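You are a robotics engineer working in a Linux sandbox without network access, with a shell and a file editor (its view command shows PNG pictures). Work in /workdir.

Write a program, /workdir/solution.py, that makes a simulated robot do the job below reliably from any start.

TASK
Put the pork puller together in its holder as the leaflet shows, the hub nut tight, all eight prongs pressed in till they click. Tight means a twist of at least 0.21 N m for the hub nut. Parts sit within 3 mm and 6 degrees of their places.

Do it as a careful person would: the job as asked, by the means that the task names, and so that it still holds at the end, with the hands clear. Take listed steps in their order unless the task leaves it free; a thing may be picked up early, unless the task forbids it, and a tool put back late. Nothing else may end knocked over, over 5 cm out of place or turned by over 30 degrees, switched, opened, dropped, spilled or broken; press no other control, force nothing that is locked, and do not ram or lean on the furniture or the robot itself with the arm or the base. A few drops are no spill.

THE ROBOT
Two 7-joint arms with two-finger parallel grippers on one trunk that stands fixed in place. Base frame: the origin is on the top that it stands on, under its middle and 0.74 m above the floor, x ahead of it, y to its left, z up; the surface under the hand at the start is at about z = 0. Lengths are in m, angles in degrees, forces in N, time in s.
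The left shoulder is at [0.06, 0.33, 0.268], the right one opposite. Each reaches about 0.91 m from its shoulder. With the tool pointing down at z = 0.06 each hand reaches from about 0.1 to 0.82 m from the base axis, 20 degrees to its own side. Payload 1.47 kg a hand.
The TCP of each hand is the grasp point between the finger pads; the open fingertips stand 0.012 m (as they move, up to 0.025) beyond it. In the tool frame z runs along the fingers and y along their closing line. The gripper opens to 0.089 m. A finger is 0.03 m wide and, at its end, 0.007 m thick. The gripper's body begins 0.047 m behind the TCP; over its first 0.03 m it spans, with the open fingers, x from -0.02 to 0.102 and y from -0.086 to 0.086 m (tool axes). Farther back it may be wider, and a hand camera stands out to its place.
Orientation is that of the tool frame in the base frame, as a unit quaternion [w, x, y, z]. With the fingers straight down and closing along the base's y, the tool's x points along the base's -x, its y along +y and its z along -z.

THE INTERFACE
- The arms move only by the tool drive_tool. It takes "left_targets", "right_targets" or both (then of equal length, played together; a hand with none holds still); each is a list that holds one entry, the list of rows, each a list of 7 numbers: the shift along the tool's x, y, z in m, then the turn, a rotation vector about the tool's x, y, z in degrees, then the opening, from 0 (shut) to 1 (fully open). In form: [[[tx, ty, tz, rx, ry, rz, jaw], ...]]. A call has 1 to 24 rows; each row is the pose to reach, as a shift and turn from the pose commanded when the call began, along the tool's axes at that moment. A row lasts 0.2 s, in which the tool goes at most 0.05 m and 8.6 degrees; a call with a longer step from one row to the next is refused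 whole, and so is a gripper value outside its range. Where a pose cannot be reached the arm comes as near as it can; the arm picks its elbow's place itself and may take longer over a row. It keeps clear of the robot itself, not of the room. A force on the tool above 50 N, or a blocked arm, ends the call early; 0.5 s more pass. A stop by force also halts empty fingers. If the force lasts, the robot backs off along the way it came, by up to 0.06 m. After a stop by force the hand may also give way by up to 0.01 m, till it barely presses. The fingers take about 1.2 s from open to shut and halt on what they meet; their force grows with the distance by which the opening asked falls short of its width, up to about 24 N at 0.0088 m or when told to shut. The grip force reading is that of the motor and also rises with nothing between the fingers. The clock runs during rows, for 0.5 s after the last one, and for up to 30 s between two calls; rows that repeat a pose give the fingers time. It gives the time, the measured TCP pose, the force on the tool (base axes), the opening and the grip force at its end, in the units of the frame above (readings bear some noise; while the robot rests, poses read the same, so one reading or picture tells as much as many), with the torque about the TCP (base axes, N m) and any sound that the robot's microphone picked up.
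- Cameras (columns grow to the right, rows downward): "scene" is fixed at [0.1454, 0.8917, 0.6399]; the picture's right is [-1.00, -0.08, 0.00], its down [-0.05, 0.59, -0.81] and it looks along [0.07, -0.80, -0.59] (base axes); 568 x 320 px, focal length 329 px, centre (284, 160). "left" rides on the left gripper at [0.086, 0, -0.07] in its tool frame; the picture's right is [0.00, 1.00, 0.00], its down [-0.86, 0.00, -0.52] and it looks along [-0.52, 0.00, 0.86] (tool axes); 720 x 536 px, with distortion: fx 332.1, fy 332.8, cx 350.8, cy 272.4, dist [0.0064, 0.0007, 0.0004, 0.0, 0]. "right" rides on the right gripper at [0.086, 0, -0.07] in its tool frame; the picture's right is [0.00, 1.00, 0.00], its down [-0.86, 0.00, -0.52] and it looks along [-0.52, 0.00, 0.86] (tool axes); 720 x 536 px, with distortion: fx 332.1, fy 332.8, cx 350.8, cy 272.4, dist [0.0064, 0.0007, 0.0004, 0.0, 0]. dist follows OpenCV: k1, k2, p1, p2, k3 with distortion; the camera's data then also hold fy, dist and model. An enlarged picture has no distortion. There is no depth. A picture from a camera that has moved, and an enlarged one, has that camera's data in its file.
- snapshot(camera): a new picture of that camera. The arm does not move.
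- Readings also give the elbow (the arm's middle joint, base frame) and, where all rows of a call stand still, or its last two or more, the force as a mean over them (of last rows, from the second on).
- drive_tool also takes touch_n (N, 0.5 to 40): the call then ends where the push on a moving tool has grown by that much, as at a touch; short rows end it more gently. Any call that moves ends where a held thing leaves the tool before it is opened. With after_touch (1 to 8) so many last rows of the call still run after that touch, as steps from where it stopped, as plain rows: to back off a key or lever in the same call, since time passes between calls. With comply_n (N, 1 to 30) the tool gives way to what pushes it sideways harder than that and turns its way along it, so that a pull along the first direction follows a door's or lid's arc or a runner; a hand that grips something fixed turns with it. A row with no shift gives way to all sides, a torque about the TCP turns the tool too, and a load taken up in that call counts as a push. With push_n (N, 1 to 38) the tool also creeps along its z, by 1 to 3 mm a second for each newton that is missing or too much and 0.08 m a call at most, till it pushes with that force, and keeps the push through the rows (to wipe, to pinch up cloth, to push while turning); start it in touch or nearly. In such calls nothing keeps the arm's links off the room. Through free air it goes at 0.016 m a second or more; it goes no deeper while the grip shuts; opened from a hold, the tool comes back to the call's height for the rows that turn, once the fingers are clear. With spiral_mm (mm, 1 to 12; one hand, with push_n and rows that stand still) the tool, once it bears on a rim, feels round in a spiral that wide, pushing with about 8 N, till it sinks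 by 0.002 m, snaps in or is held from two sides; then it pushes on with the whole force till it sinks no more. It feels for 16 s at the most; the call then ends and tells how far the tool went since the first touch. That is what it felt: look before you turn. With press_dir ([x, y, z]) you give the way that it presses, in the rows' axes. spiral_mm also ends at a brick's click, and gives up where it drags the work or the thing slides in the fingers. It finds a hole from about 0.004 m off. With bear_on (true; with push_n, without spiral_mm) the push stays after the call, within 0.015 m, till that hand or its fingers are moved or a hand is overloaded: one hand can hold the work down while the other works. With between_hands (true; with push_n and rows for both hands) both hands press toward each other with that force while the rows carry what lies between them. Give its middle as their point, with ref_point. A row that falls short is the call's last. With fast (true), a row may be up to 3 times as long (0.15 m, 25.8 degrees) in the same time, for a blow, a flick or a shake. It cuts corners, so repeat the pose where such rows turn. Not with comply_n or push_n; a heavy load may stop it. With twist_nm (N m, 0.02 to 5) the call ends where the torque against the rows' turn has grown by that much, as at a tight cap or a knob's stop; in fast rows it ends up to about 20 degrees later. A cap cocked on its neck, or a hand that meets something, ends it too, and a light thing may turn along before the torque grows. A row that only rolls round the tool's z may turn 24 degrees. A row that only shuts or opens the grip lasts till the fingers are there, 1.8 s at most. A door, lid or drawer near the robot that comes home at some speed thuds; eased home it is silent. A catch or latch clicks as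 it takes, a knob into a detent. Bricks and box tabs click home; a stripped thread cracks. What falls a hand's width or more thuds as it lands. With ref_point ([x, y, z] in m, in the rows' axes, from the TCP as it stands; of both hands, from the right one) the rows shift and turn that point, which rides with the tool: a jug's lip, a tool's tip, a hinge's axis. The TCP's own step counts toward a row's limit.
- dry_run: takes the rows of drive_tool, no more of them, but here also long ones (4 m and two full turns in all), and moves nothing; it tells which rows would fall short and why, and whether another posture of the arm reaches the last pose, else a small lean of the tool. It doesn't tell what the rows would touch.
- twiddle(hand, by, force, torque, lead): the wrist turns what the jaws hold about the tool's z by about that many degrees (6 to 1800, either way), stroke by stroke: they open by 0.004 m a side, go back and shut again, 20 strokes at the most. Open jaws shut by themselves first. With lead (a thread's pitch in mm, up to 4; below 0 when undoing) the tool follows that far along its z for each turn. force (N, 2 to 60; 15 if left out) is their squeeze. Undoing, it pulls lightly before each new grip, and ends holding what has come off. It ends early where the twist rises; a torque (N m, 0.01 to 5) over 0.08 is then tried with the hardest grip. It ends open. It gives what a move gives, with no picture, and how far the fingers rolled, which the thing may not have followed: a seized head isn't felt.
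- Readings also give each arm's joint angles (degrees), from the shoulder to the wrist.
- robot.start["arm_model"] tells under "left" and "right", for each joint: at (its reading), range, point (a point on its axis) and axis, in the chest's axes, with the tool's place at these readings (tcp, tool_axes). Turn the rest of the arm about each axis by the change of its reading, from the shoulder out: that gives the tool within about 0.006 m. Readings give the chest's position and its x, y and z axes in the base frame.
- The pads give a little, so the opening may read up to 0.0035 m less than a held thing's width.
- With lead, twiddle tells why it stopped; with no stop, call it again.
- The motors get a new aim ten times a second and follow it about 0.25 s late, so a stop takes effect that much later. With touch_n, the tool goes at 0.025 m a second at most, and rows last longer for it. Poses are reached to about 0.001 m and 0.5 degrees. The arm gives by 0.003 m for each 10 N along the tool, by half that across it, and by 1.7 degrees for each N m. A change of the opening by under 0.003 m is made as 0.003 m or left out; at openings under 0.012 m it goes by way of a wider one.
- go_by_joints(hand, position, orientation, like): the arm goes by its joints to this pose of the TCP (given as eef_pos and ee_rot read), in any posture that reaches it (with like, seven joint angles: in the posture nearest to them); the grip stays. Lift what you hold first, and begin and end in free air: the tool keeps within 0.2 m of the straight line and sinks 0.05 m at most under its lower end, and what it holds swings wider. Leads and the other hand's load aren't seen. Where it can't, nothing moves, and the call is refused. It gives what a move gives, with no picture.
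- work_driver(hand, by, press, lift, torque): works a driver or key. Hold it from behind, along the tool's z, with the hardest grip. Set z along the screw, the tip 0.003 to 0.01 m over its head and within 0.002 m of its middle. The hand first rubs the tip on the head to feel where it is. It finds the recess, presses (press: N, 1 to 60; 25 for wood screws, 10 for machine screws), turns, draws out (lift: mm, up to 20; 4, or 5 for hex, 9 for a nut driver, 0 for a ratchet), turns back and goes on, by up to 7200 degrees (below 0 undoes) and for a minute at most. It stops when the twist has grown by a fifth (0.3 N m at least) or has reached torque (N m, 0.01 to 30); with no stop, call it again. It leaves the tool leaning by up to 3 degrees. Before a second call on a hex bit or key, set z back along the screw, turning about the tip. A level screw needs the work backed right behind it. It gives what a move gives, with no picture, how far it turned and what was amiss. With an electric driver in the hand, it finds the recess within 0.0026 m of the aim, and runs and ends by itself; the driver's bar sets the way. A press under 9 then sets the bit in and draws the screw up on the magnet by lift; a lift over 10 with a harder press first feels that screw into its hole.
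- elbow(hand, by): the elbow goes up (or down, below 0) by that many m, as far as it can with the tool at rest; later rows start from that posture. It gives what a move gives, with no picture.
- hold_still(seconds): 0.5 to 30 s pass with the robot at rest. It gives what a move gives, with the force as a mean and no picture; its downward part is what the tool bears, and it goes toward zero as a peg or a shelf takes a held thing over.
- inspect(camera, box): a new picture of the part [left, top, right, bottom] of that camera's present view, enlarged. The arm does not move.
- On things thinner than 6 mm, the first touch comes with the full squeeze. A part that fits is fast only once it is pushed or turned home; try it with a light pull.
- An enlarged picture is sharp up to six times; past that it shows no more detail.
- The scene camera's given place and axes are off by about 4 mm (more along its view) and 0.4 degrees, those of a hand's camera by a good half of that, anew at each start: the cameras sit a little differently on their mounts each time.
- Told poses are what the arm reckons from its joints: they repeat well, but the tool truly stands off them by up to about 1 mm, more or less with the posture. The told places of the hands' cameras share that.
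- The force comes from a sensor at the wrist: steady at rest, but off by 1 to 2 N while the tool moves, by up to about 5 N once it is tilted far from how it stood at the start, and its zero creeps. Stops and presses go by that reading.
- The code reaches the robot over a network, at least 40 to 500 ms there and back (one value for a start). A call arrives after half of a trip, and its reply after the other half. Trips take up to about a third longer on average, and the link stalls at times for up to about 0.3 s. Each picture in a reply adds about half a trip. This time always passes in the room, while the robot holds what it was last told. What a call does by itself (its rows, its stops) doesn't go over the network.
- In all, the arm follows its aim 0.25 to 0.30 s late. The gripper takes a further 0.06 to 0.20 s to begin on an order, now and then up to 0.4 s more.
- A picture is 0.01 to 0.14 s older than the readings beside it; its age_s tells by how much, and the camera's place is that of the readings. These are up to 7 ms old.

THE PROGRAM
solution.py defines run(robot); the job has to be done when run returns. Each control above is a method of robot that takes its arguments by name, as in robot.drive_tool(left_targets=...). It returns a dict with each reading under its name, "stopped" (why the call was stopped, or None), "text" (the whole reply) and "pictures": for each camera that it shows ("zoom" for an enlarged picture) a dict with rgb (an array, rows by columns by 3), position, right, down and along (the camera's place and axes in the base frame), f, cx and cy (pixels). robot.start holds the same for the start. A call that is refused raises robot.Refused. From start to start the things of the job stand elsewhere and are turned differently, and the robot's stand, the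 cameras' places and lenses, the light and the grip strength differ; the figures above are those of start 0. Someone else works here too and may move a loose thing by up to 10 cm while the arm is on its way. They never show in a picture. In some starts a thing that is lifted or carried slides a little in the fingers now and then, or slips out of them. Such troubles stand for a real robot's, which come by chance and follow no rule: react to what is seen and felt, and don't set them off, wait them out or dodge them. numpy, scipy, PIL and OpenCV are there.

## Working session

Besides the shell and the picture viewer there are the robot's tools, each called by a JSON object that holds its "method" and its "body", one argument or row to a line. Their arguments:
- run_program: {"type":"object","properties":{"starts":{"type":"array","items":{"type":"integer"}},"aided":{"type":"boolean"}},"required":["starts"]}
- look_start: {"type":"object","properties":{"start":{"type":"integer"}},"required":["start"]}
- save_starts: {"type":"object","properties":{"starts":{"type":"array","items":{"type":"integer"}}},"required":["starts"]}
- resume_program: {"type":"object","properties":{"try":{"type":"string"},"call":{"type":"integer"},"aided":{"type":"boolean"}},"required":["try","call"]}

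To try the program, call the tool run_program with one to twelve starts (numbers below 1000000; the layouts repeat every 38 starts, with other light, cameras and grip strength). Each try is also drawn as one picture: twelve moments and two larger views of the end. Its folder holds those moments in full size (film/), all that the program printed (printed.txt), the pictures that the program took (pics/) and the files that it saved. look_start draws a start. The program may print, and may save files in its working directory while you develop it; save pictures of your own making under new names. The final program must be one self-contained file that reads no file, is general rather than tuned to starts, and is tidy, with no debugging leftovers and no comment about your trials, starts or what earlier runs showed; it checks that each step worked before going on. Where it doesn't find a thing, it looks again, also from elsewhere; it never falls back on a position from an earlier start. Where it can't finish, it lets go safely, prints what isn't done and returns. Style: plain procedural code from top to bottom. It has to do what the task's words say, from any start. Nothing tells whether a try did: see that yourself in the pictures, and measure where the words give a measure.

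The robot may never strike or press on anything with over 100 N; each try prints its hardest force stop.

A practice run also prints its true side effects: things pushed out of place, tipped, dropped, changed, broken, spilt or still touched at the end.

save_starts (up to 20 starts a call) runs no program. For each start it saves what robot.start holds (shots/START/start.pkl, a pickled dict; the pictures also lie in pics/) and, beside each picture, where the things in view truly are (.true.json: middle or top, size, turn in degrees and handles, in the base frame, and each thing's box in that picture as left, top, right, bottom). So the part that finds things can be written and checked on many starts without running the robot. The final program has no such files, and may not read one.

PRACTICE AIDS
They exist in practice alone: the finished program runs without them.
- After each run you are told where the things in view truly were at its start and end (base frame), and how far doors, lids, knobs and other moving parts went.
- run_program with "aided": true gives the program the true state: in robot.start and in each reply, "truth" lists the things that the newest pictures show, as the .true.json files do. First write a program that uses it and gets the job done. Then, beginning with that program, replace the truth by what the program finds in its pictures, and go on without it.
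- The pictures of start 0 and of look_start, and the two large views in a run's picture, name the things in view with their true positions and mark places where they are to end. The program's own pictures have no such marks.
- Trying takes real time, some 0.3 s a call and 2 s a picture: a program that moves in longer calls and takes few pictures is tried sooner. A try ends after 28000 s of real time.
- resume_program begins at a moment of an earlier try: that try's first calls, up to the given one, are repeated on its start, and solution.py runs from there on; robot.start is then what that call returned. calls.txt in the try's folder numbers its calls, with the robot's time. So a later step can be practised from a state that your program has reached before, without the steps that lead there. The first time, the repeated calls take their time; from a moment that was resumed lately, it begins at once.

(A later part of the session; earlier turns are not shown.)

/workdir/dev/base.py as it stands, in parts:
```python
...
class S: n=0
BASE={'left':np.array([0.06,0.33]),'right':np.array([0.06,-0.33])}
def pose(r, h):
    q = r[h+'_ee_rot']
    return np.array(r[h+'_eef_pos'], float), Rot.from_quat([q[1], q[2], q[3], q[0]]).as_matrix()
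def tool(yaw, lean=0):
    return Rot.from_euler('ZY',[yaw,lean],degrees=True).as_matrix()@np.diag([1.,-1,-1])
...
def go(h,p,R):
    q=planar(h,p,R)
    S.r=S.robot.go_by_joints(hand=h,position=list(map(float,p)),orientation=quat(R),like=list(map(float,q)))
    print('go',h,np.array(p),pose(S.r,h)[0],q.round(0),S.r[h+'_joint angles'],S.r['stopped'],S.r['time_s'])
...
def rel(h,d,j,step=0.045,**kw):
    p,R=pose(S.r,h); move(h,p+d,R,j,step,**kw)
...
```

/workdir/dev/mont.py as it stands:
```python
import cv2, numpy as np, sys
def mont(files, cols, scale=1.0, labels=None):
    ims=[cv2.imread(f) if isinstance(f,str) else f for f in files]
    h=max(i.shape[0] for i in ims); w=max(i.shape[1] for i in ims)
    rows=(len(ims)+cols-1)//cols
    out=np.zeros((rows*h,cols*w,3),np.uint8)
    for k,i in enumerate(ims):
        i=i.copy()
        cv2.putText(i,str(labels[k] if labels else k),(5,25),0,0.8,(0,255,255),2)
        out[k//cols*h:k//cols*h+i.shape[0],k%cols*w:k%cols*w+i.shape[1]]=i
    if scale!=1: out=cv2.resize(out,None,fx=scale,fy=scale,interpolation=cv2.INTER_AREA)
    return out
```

View /workdir/dev/m0.png

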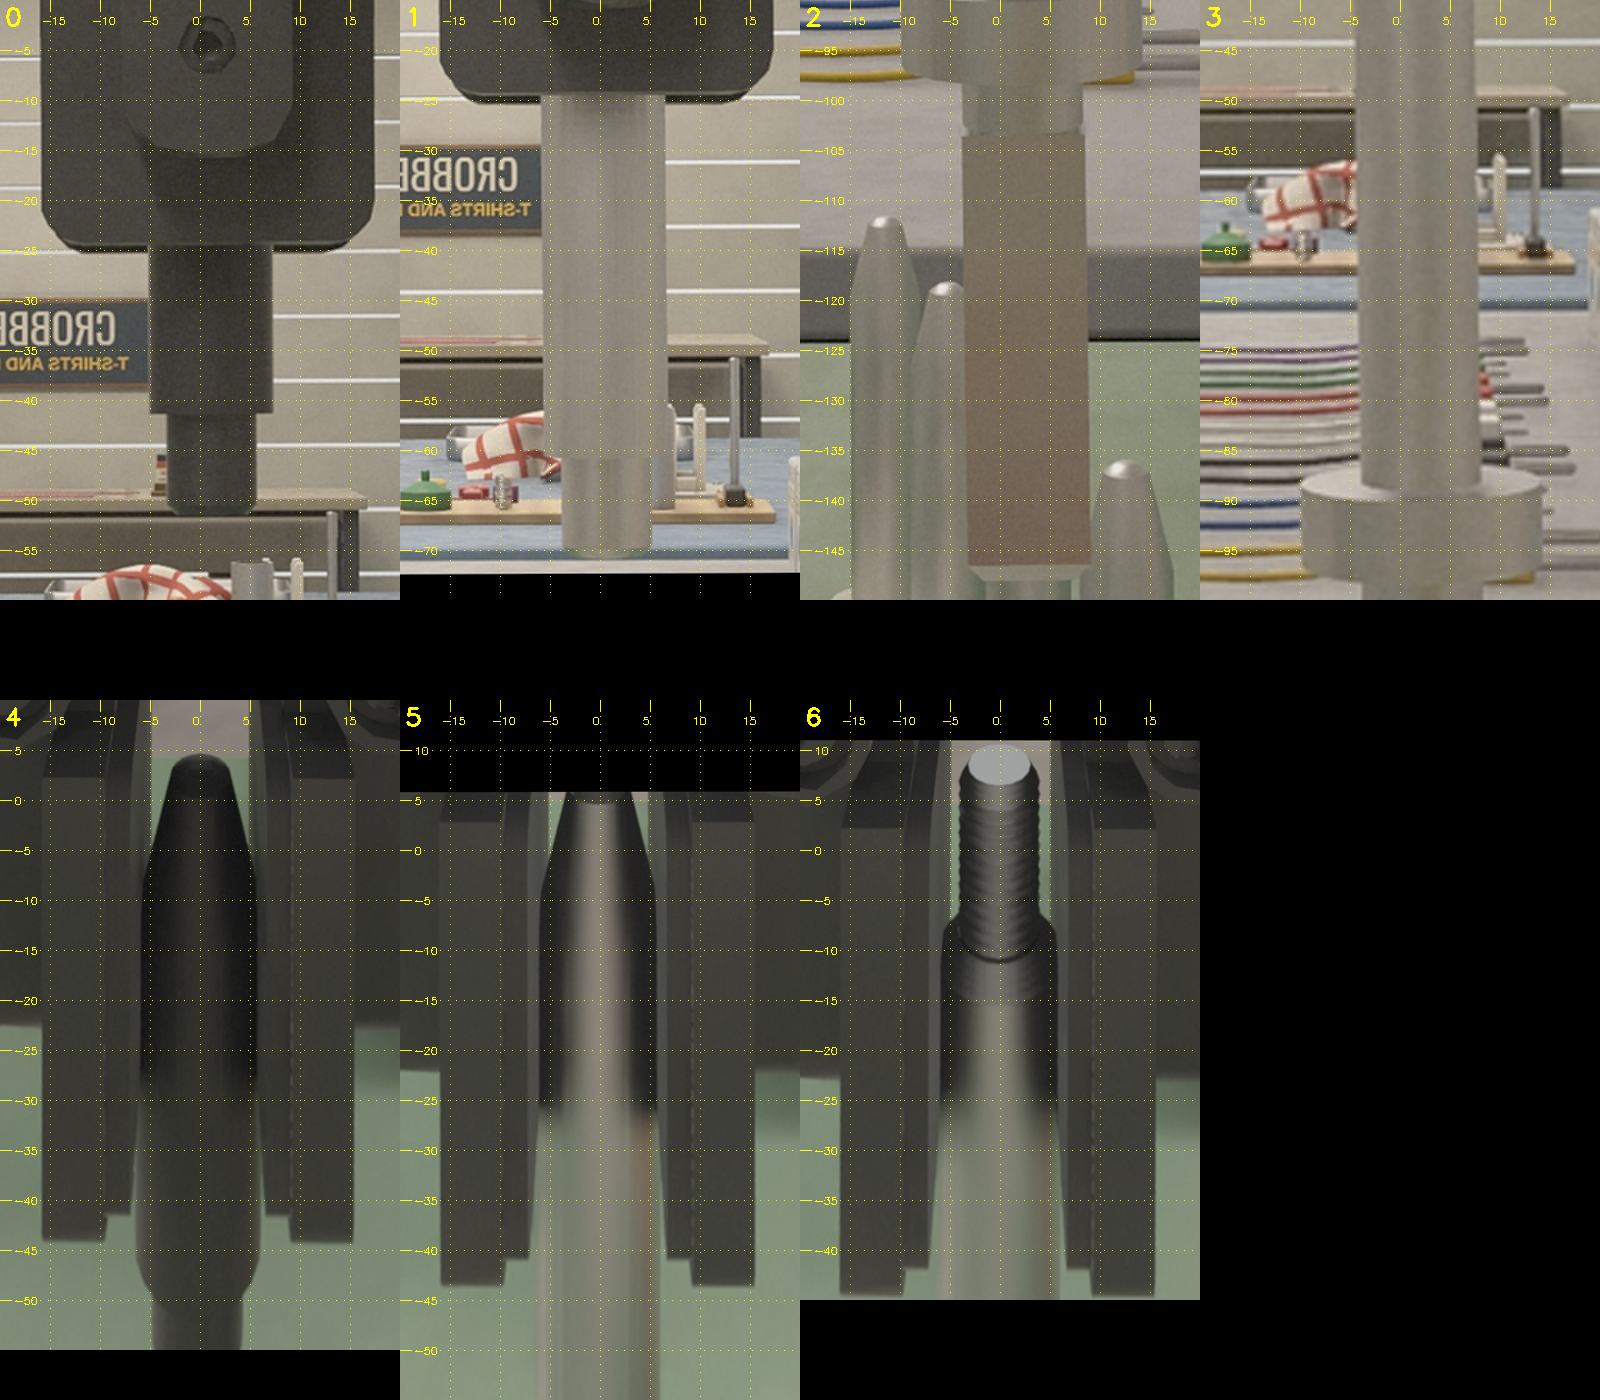

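```bash
cd /workdir
cat dev/base.py > solution.py; cat >> solution.py <<'E'
def run(robot):
    S.r = robot.start; S.robot=robot
    for h in BASE: rel(h,[0,0,0.38-pose(S.r,h)[0][2]],1)
    for h,a in (('left',50),('right',-50),('left',-35),('left',50),('right',35)):
        R=tool(a,-31); e=np.array([np.cos(np.radians(a)),np.sin(np.radians(a))])
        go(h,np.r_[BASE[h]+0.29*e,0.37],R)
        if S.n!=3: robot.snapshot(camera=h)
        S.n+=1
E
```

```text
(no output)
```

{"method": "run_program", "body": {
  "starts": [39,40,43]
}}

```text
start 39: the program ran to its end; ended at 18 s after 11 calls; force stops 0; side effects: none; picture: runs/011_start39/film.png
truly, at the start (base frame, m): drive shaft middle [0.14, -0.003, 0.092], turned -78.0 degrees; splash guard middle [0.294, 0.345, 0.011], turned 153.0 degrees; spacer sleeve middle [0.417, 0.599, 0.018], turned 15.0 degrees; prong disc middle [0.214, 0.612, 0.012], turned -180.0 degrees; hub nut middle [0.441, 0.419, 0.009], turned 54.0 degrees; long prong middle [0.183, -0.061, 0.054], turned -78.0 degrees; long prong middle [0.202, -0.155, 0.054], turned -78.0 degrees; long prong middle [0.211, -0.202, 0.054], turned -78.0 degrees; short prong middle [0.124, -0.073, 0.043], turned -78.0 degrees; leaflet middle [0.592, 0.164, 0.133], turned -89.0 degrees
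truly, at the end (base frame, m): drive shaft middle [0.14, -0.003, 0.092], turned -78.0 degrees; splash guard middle [0.294, 0.345, 0.011], turned 153.0 degrees; spacer sleeve middle [0.417, 0.599, 0.018], turned 15.0 degrees; prong disc middle [0.214, 0.612, 0.012], turned -180.0 degrees; hub nut middle [0.441, 0.419, 0.009], turned 54.0 degrees; long prong middle [0.183, -0.061, 0.054], turned -78.0 degrees; long prong middle [0.192, -0.108, 0.054], turned -78.0 degrees; long prong middle [0.202, -0.155, 0.054], turned -78.0 degrees; long prong middle [0.211, -0.202, 0.054], turned -78.0 degrees; short prong middle [0.124, -0.073, 0.043], turned -78.0 degrees; short prong middle [0.133, -0.12, 0.043], turned -78.0 degrees; short prong middle [0.143, -0.167, 0.043], turned -78.0 degrees; short prong middle [0.153, -0.214, 0.043], turned -78.0 degrees; drying rack middle [0.161, -0.103, 0.022], turned -78.0 degrees
left to [0.3659 0.2835 0.38  ] at [0.3659 0.2835 0.3802] stop None t 1.1 [0.0, 0.5, -0.1] 0.0887
right to [ 0.5046 -0.0635  0.38  ] at [ 0.5042 -0.0635  0.3803] stop None t 2.1 [-0.1, 0.0, 0.0] 0.0887
go left [0.2464 0.5522 0.37  ] [0.2462 0.5521 0.3706] [-50. -64.   0. 150.   0.  62.   0.] [-50.1, -63.5, 0.1, 150.1, 0.1, 62.7, -0.1] None 5.7
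go right [ 0.2464 -0.5522  0.37  ] [ 0.2461 -0.5526  0.3698] [-50. -64.   0. 150.   0.  62.   0.] [-50.0, -63.7, -0.2, 150.4, 0.1, 62.4, 0.0] None 9.6
go left [0.2976 0.1637 0.37  ] [0.2971 0.1636 0.3702] [ 35. -64.   0. 150.   0.  62.  -0.] [35.4, -63.7, -0.2, 150.2, -0.4, 62.6, 0.2] None 12.3
go left [0.2464 0.5522 0.37  ] [0.2465 0.5524 0.3701] [-50. -64.   0. 150.   0.  62.   0.] [-50.0, -63.7, -0.1, 150.3, 0.1, 62.4, -0.4] None 15.0
go right [ 0.2976 -0.1637  0.37  ] [ 0.2976 -0.1636  0.3695] [ 35. -64.   0. 150.   0.  62.  -0.] [35.4, -63.7, -0.2, 150.3, -0.3, 62.5, 0.2] None 17.5

start 40: the program ran to its end; ended at 20 s after 11 calls; force stops 0; side effects: none; picture: runs/011_start40/film.png
truly, at the start (base frame, m): drive shaft middle [0.217, -0.396, 0.092], turned -78.0 degrees; splash guard middle [0.167, -0.068, 0.011], turned 120.0 degrees; spacer sleeve middle [0.348, 0.066, 0.018], turned -152.0 degrees; prong disc middle [0.156, 0.149, 0.012], turned -90.0 degrees; hub nut middle [0.409, -0.111, 0.009], turned 111.0 degrees; long prong middle [0.259, -0.454, 0.054], turned -78.0 degrees; long prong middle [0.269, -0.501, 0.054], turned -78.0 degrees; long prong middle [0.279, -0.548, 0.054], turned -78.0 degrees; long prong middle [0.288, -0.595, 0.054], turned -78.0 degrees; short prong middle [0.201, -0.466, 0.043], turned -78.0 degrees; short prong middle [0.21, -0.513, 0.043], turned -78.0 degrees; short prong middle [0.22, -0.56, 0.043], turned -78.0 degrees; short prong middle [0.23, -0.607, 0.043], turned -78.0 degrees; leaflet middle [0.542, -0.382, 0.133], turned -110.0 degrees
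truly, at the end (base frame, m): drive shaft middle [0.217, -0.396, 0.092], turned -78.0 degrees; splash guard middle [0.167, -0.068, 0.011], turned 120.0 degrees; spacer sleeve middle [0.348, 0.066, 0.018], turned -152.0 degrees; prong disc middle [0.156, 0.149, 0.012], turned -90.0 degrees; hub nut middle [0.409, -0.111, 0.009], turned 111.0 degrees; long prong middle [0.259, -0.454, 0.054], turned -78.0 degrees; long prong middle [0.269, -0.501, 0.054], turned -78.0 degrees; long prong middle [0.279, -0.548, 0.054], turned -78.0 degrees; long prong middle [0.288, -0.595, 0.054], turned -78.0 degrees; short prong middle [0.201, -0.466, 0.043], turned -78.0 degrees; short prong middle [0.21, -0.513, 0.043], turned -78.0 degrees; short prong middle [0.22, -0.56, 0.043], turned -78.0 degrees; short prong middle [0.23, -0.607, 0.043], turned -78.0 degrees; leaflet middle [0.542, -0.382, 0.133], turned -110.0 degrees; peg board middle [0.325, 0.775, 0.015], turned -90.0 degrees
left to [ 0.4627 -0.0151  0.38  ] at [ 0.4628 -0.0152  0.3805] stop None t 1.5 [0.4, -0.1, -0.1] 0.0888
right to [ 0.0683 -0.7303  0.38  ] at [ 0.0682 -0.7302  0.3797] stop None t 2.7 [-0.2, -0.4, -0.1] 0.0888
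go left [0.2464 0.5522 0.37  ] [0.2461 0.5517 0.3693] [-50. -64.   0. 150.   0.  62.   0.] [-50.3, -64.0, 0.1, 150.6, 0.3, 62.3, 0.1] None 6.5
go right [ 0.2464 -0.5522  0.37  ] [ 0.2466 -0.5518  0.3698] [-50. -64.   0. 150.   0.  62.   0.] [-50.1, -63.7, 0.1, 150.3, 0.1, 62.5, -0.3] None 9.9
go left [0.2976 0.1637 0.37  ] [0.2978 0.1632 0.3695] [ 35. -64.   0. 150.   0.  62.  -0.] [35.4, -63.7, -0.2, 150.4, -0.3, 62.3, 0.5] None 13.3
go left [0.2464 0.5522 0.37  ] [0.2459 0.5524 0.3701] [-50. -64.   0. 150.   0.  62.   0.] [-49.8, -63.7, -0.4, 150.3, 0.1, 62.5, -0.1] None 16.8
go right [ 0.2976 -0.1637  0.37  ] [ 0.297  -0.1636  0.3702] [ 35. -64.   0. 150.   0.  62.  -0.] [35.3, -63.9, -0.2, 150.4, -0.2, 62.4, 0.4] None 19.6

start 43: the program ran to its end; ended at 16 s after 11 calls; force stops 0; side effects: none; picture: runs/011_start43/film.png
truly, at the start (base frame, m): drive shaft middle [0.208, -0.393, 0.092], turned -96.0 degrees; splash guard middle [0.166, -0.044, 0.011], turned -77.0 degrees; spacer sleeve middle [0.378, -0.294, 0.018], turned 169.0 degrees; prong disc middle [0.594, 0.042, 0.012], turned 98.0 degrees; hub nut middle [0.334, -0.006, 0.009], turned 40.0 degrees; long prong middle [0.231, -0.461, 0.054], turned -96.0 degrees; long prong middle [0.225, -0.509, 0.054], turned -96.0 degrees; long prong middle [0.22, -0.557, 0.054], turned -96.0 degrees; long prong middle [0.214, -0.604, 0.054], turned -96.0 degrees; short prong middle [0.171, -0.454, 0.043], turned -96.0 degrees; short prong middle [0.166, -0.502, 0.043], turned -96.0 degrees; short prong middle [0.16, -0.55, 0.043], turned -96.0 degrees; short prong middle [0.155, -0.597, 0.043], turned -96.0 degrees; leaflet middle [0.512, -0.347, 0.133], turned -90.0 degrees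; drying rack middle [0.197, -0.495, 0.022], turned -96.0 degrees
truly, at the end (base frame, m): drive shaft middle [0.208, -0.393, 0.092], turned -96.0 degrees; splash guard middle [0.166, -0.044, 0.011], turned -77.0 degrees; spacer sleeve middle [0.378, -0.294, 0.018], turned 169.0 degrees; prong disc middle [0.594, 0.042, 0.012], turned 98.0 degrees; hub nut middle [0.334, -0.006, 0.009], turned 40.0 degrees; long prong middle [0.214, -0.604, 0.054], turned -96.0 degrees; short prong middle [0.171, -0.454, 0.043], turned -96.0 degrees; short prong middle [0.166, -0.502, 0.043], turned -96.0 degrees; short prong middle [0.16, -0.55, 0.043], turned -96.0 degrees; leaflet middle [0.512, -0.347, 0.133], turned -90.0 degrees; peg board middle [0.325, 0.775, 0.015], turned -90.0 degrees
left to [ 0.3874 -0.0576  0.38  ] at [ 0.3877 -0.0571  0.3794] stop None t 1.0 [-0.1, -0.3, -0.7] 0.0888
right to [ 0.0681 -0.7306  0.38  ] at [ 0.068  -0.7303  0.3796] stop None t 1.8 [0.0, 0.1, -0.4] 0.0888
go left [0.2464 0.5522 0.37  ] [0.2461 0.5521 0.3698] [-50. -64.   0. 150.   0.  62.   0.] [-49.9, -63.8, -0.2, 150.4, -0.1, 62.4, 0.2] None 5.2
go right [ 0.2464 -0.5522  0.37  ] [ 0.2468 -0.5519  0.3694] [-50. -64.   0. 150.   0.  62.   0.] [-50.0, -63.6, 0.1, 150.3, 0.1, 62.5, -0.1] None 7.9
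go left [0.2976 0.1637 0.37  ] [0.2973 0.1633 0.3699] [ 35. -64.   0. 150.   0.  62.  -0.] [35.5, -63.6, -0.3, 150.2, -0.4, 62.6, 0.5] None 10.4
go left [0.2464 0.5522 0.37  ] [0.2459 0.5525 0.3693] [-50. -64.   0. 150.   0.  62.   0.] [-50.1, -63.7, -0.2, 150.4, 0.1, 62.4, -0.1] None 13.0
go right [ 0.2976 -0.1637  0.37  ] [ 0.2974 -0.1632  0.37  ] [ 35. -64.   0. 150.   0.  62.  -0.] [35.1, -63.5, 0.2, 150.2, -0.3, 62.5, 0.6] None 15.5
```

```bash
cd /workdir; python3 -c "
import sys,glob; sys.path.insert(0,'dev')
from mont import *
f=[]
for r in sorted(glob.glob('runs/01[1-3]*')): f+=[x for x in sorted(glob.glob(r+'/pics/*.png')) if '000_' not in x]
cv2.imwrite('dev/m0.png',mont(f,4,0.66))"
```

```text
(no output)
```

View /workdir/dev/m0.png

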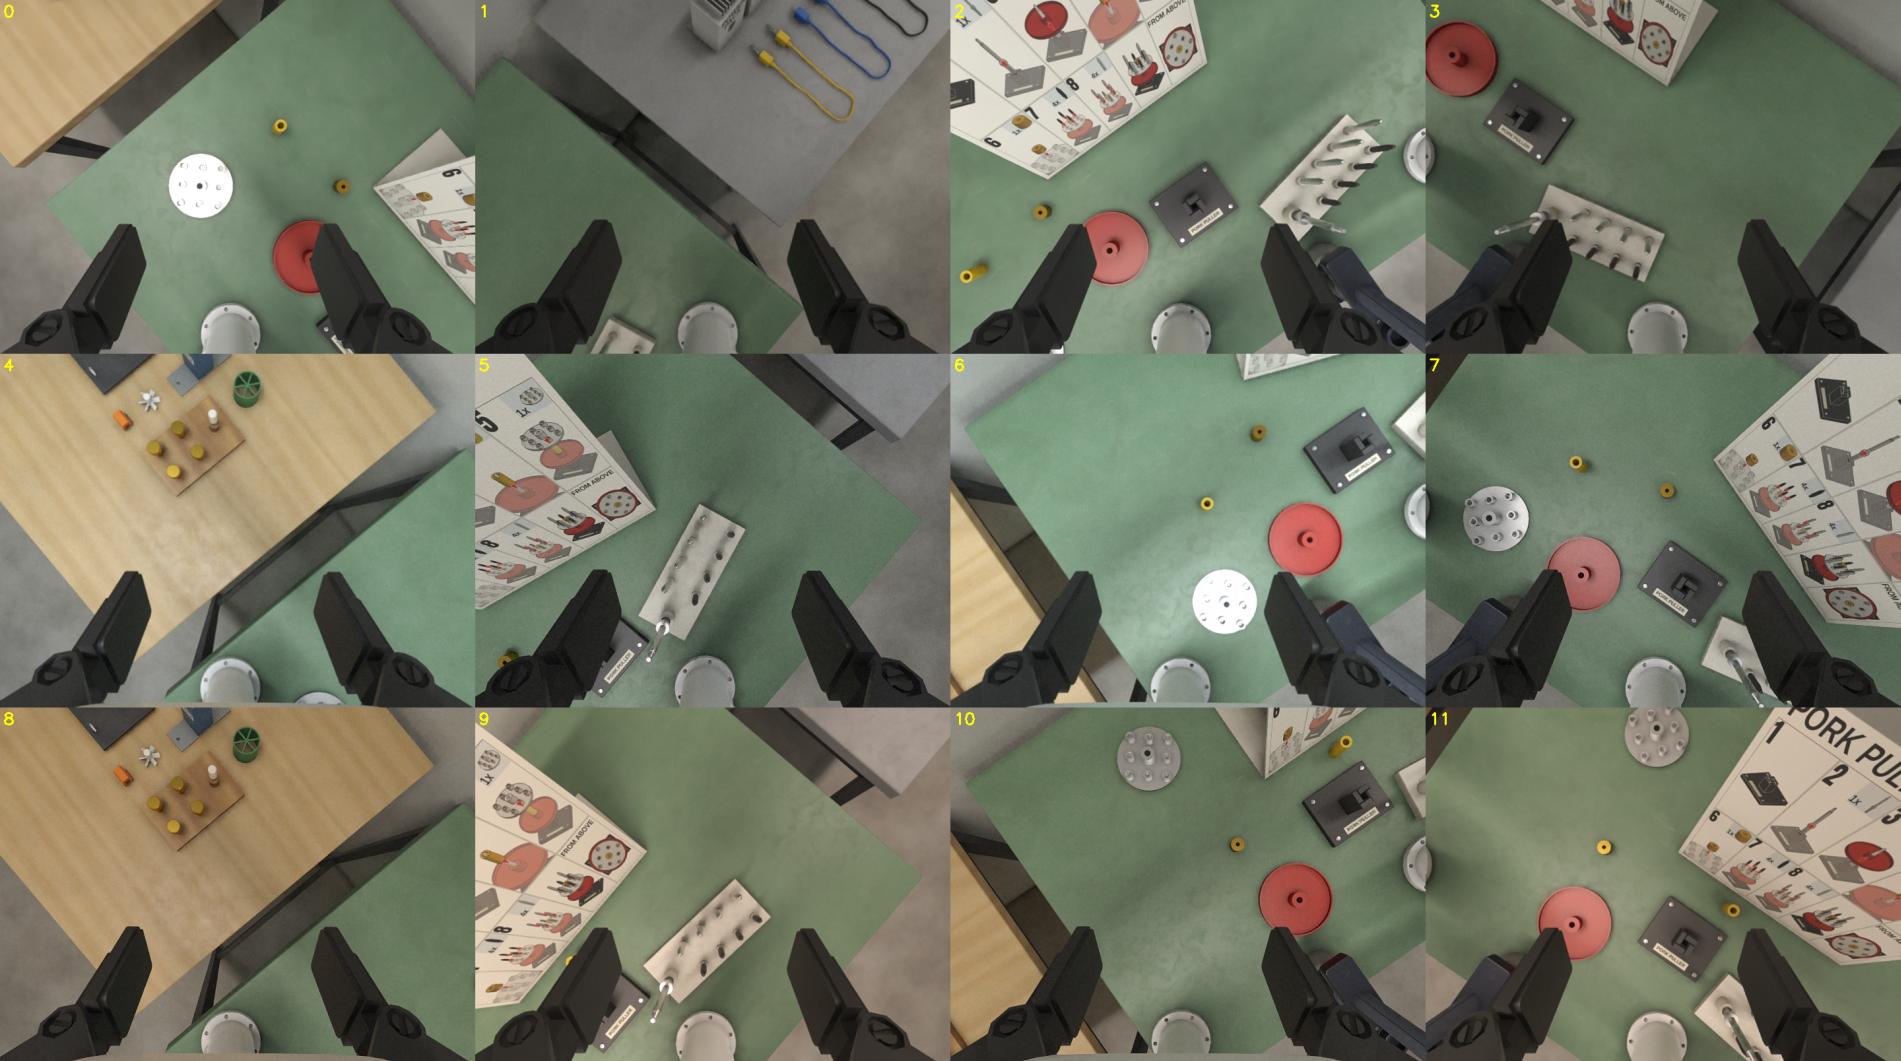

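```bash
cd /workdir; ls; ls dev runs; cat dev/base.py; cat solution.py | tail -50
```

```text
dev
pics
runs
shots
solution.py
start0
dev:
base.py
d1.py
dims.py
holder0.py
holder1.py
kin.py
m0.png
m1.png
m2.png
mont.py
pr.sh
sv.py
vis0.py

runs:
002_start1
004_start0
005_start0
006_start0
007_start0
008_start0
009_start0
010_start0
011_start39
011_start40
011_start43
import numpy as np, cv2, pickle
from scipy.spatial.transform import Rotation as Rot
np.set_printoptions(precision=4,suppress=True,linewidth=150)
class S: n=0
BASE={'left':np.array([0.06,0.33]),'right':np.array([0.06,-0.33])}
def pose(r, h):
    q = r[h+'_ee_rot']
    return np.array(r[h+'_eef_pos'], float), Rot.from_quat([q[1], q[2], q[3], q[0]]).as_matrix()
def tool(yaw, lean=0):
    return Rot.from_euler('ZY',[yaw,lean],degrees=True).as_matrix()@np.diag([1.,-1,-1])
def azim(h,p):
    d=np.array(p[:2])-BASE[h]; return np.degrees(np.arctan2(d[1],d[0]))
def wrap(a,m=360): return (a+m/2)%m-m/2
def planar(h,p,R):
    d=np.array(p[:2])-BASE[h]; r=np.linalg.norm(d); e=np.r_[d/r,0]; t=np.cross([0,0,1],e)
    th=np.arctan2(R[:,2]@e,R[2,2])%(2*np.pi)
    w=np.array([r,p[2]-0.268])-0.2468*np.array([np.sin(th),np.cos(th)])+0.076*np.array([np.cos(th),-np.sin(th)])
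    a,b=np.hypot(0.293,0.0525),np.hypot(0.3425,0.0775); D=np.linalg.norm(w)
    el=np.arccos(np.clip((D*D-a*a-b*b)/(2*a*b),-1,1))
    up=np.arctan2(w[0],w[1])-np.arctan2(b*np.sin(el),a+b*np.cos(el))
    j2=up-np.arctan2(0.0525,0.293); j4=el+np.arctan2(0.0525,0.293)+np.arctan2(0.0775,0.3425)
    x0=np.cross(R[:,2],t)
    j7=np.arctan2(R[:,0]@np.cross(R[:,2],x0),R[:,0]@x0)
    s=1 if h=='right' else -1
    return np.degrees([s*np.arctan2(d[1],d[0]),j2,0,j4,0,th-j2-j4,s*j7])
def quat(R):
    x=Rot.from_matrix(R).as_quat(); return [x[3],x[0],x[1],x[2]]
def go(h,p,R):
    q=planar(h,p,R)
    S.r=S.robot.go_by_joints(hand=h,position=list(map(float,p)),orientation=quat(R),like=list(map(float,q)))
    print('go',h,np.array(p),pose(S.r,h)[0],q.round(0),S.r[h+'_joint angles'],S.r['stopped'],S.r['time_s'])
def rows_to(p0, R0, p1, R1, jaw, step=0.045, ang=8):
    d = R0.T @ (np.array(p1) - p0)
    rv = Rot.from_matrix(R0.T @ R1).as_rotvec(degrees=True)
    n = int(max(1, np.ceil(np.linalg.norm(d)/step), np.ceil(np.linalg.norm(rv)/ang)))
    return [list(d*(i+1)/n) + list(rv*(i+1)/n) + [jaw] for i in range(n)]
def move(h, p, R, jaw, step=0.045,**kw):
    p0, R0 = pose(S.r, h)
    S.r = S.robot.drive_tool(**{h+'_targets': [rows_to(p0, R0, p, R, jaw,step)]}, **kw)
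    p0, R0 = pose(S.r, h)
    print(h, 'to', np.round(p,4), 'at', p0, 'stop', S.r['stopped'], 't', S.r['time_s'], S.r[h+'_ft_force'],S.r[h+'_opening'])
    return S.r
def zoom(h,P,w,tag=''):
    p,R=pose(S.r,h); d=R.T@(np.array(P)-p)-[0.085,0,-0.07]
    z=d@[-0.517,0,0.856]; u=350.8+332*d[1]/z; v=272.4+332*(d@[-0.856,0,-0.517])/z
    u=np.clip(u,w/2,720-w/2); v=np.clip(v,w*3/8,536-w*3/8)
    r = S.robot.inspect(camera=h, box=[int(u-w/2),int(v-w*3/8),int(u+w/2),int(v+w*3/8)])
    c=dict(r['pictures']['zoom']); c['tcp']=p;c['R']=R;c['hand']=h;c['tag']=tag;c['keys']=list(r)
    pickle.dump(c,open('v%03d.pkl'%S.n,'wb')); S.n+=1
    return c
def txt(r,h): print('   |',' ; '.join(l for l in r['text'].split('\n') if not l.startswith(('chest','left_','right_','time')) or l.startswith((h+'_eef',h+'_ft',h+'_open',h+'_grip',h+'_wrist'))))
def jaw(h,j):
    S.r=S.robot.drive_tool(**{h+'_targets':[[[0,0,0,0,0,0,j]]]}); txt(S.r,h)
def rel(h,d,j,step=0.045,**kw):
    p,R=pose(S.r,h); move(h,p+d,R,j,step,**kw)
def inhand(h,z,w,tag=''):
    p,R=pose(S.r,h); return zoom(h,p+R[:,2]*z,w,tag)
def park(h):
    s=1 if h=='left' else -1
    go(h,[0.25,s*0.6,0.33],tool(s*55))
    el=np.arccos(np.clip((D*D-a*a-b*b)/(2*a*b),-1,1))
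    up=np.arctan2(w[0],w[1])-np.arctan2(b*np.sin(el),a+b*np.cos(el))
    j2=up-np.arctan2(0.0525,0.293); j4=el+np.arctan2(0.0525,0.293)+np.arctan2(0.0775,0.3425)
    x0=np.cross(R[:,2],t)
    j7=np.arctan2(R[:,0]@np.cross(R[:,2],x0),R[:,0]@x0)
    s=1 if h=='right' else -1
    return np.degrees([s*np.arctan2(d[1],d[0]),j2,0,j4,0,th-j2-j4,s*j7])
def quat(R):
    x=Rot.from_matrix(R).as_quat(); return [x[3],x[0],x[1],x[2]]
def go(h,p,R):
    q=planar(h,p,R)
    S.r=S.robot.go_by_joints(hand=h,position=list(map(float,p)),orientation=quat(R),like=list(map(float,q)))
    print('go',h,np.array(p),pose(S.r,h)[0],q.round(0),S.r[h+'_joint angles'],S.r['stopped'],S.r['time_s'])
def rows_to(p0, R0, p1, R1, jaw, step=0.045, ang=8):
    d = R0.T @ (np.array(p1) - p0)
    rv = Rot.from_matrix(R0.T @ R1).as_rotvec(degrees=True)
    n = int(max(1, np.ceil(np.linalg.norm(d)/step), np.ceil(np.linalg.norm(rv)/ang)))
    return [list(d*(i+1)/n) + list(rv*(i+1)/n) + [jaw] for i in range(n)]
def move(h, p, R, jaw, step=0.045,**kw):
    p0, R0 = pose(S.r, h)
    S.r = S.robot.drive_tool(**{h+'_targets': [rows_to(p0, R0, p, R, jaw,step)]}, **kw)
    p0, R0 = pose(S.r, h)
    print(h, 'to', np.round(p,4), 'at', p0, 'stop', S.r['stopped'], 't', S.r['time_s'], S.r[h+'_ft_force'],S.r[h+'_opening'])
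    return S.r
def zoom(h,P,w,tag=''):
    p,R=pose(S.r,h); d=R.T@(np.array(P)-p)-[0.085,0,-0.07]
    z=d@[-0.517,0,0.856]; u=350.8+332*d[1]/z; v=272.4+332*(d@[-0.856,0,-0.517])/z
    u=np.clip(u,w/2,720-w/2); v=np.clip(v,w*3/8,536-w*3/8)
    r = S.robot.inspect(camera=h, box=[int(u-w/2),int(v-w*3/8),int(u+w/2),int(v+w*3/8)])
    c=dict(r['pictures']['zoom']); c['tcp']=p;c['R']=R;c['hand']=h;c['tag']=tag;c['keys']=list(r)
    pickle.dump(c,open('v%03d.pkl'%S.n,'wb')); S.n+=1
    return c
def txt(r,h): print('   |',' ; '.join(l for l in r['text'].split('\n') if not l.startswith(('chest','left_','right_','time')) or l.startswith((h+'_eef',h+'_ft',h+'_open',h+'_grip',h+'_wrist'))))
def jaw(h,j):
    S.r=S.robot.drive_tool(**{h+'_targets':[[[0,0,0,0,0,0,j]]]}); txt(S.r,h)
def rel(h,d,j,step=0.045,**kw):
    p,R=pose(S.r,h); move(h,p+d,R,j,step,**kw)
def inhand(h,z,w,tag=''):
    p,R=pose(S.r,h); return zoom(h,p+R[:,2]*z,w,tag)
def park(h):
    s=1 if h=='left' else -1
    go(h,[0.25,s*0.6,0.33],tool(s*55))
def run(robot):
    S.r = robot.start; S.robot=robot
    for h in BASE: rel(h,[0,0,0.38-pose(S.r,h)[0][2]],1)
    for h,a in (('left',50),('right',-50),('left',-35),('left',50),('right',35)):
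        R=tool(a,-31); e=np.array([np.cos(np.radians(a)),np.sin(np.radians(a))])
        go(h,np.r_[BASE[h]+0.29*e,0.37],R)
        if S.n!=3: robot.snapshot(camera=h)
        S.n+=1
```

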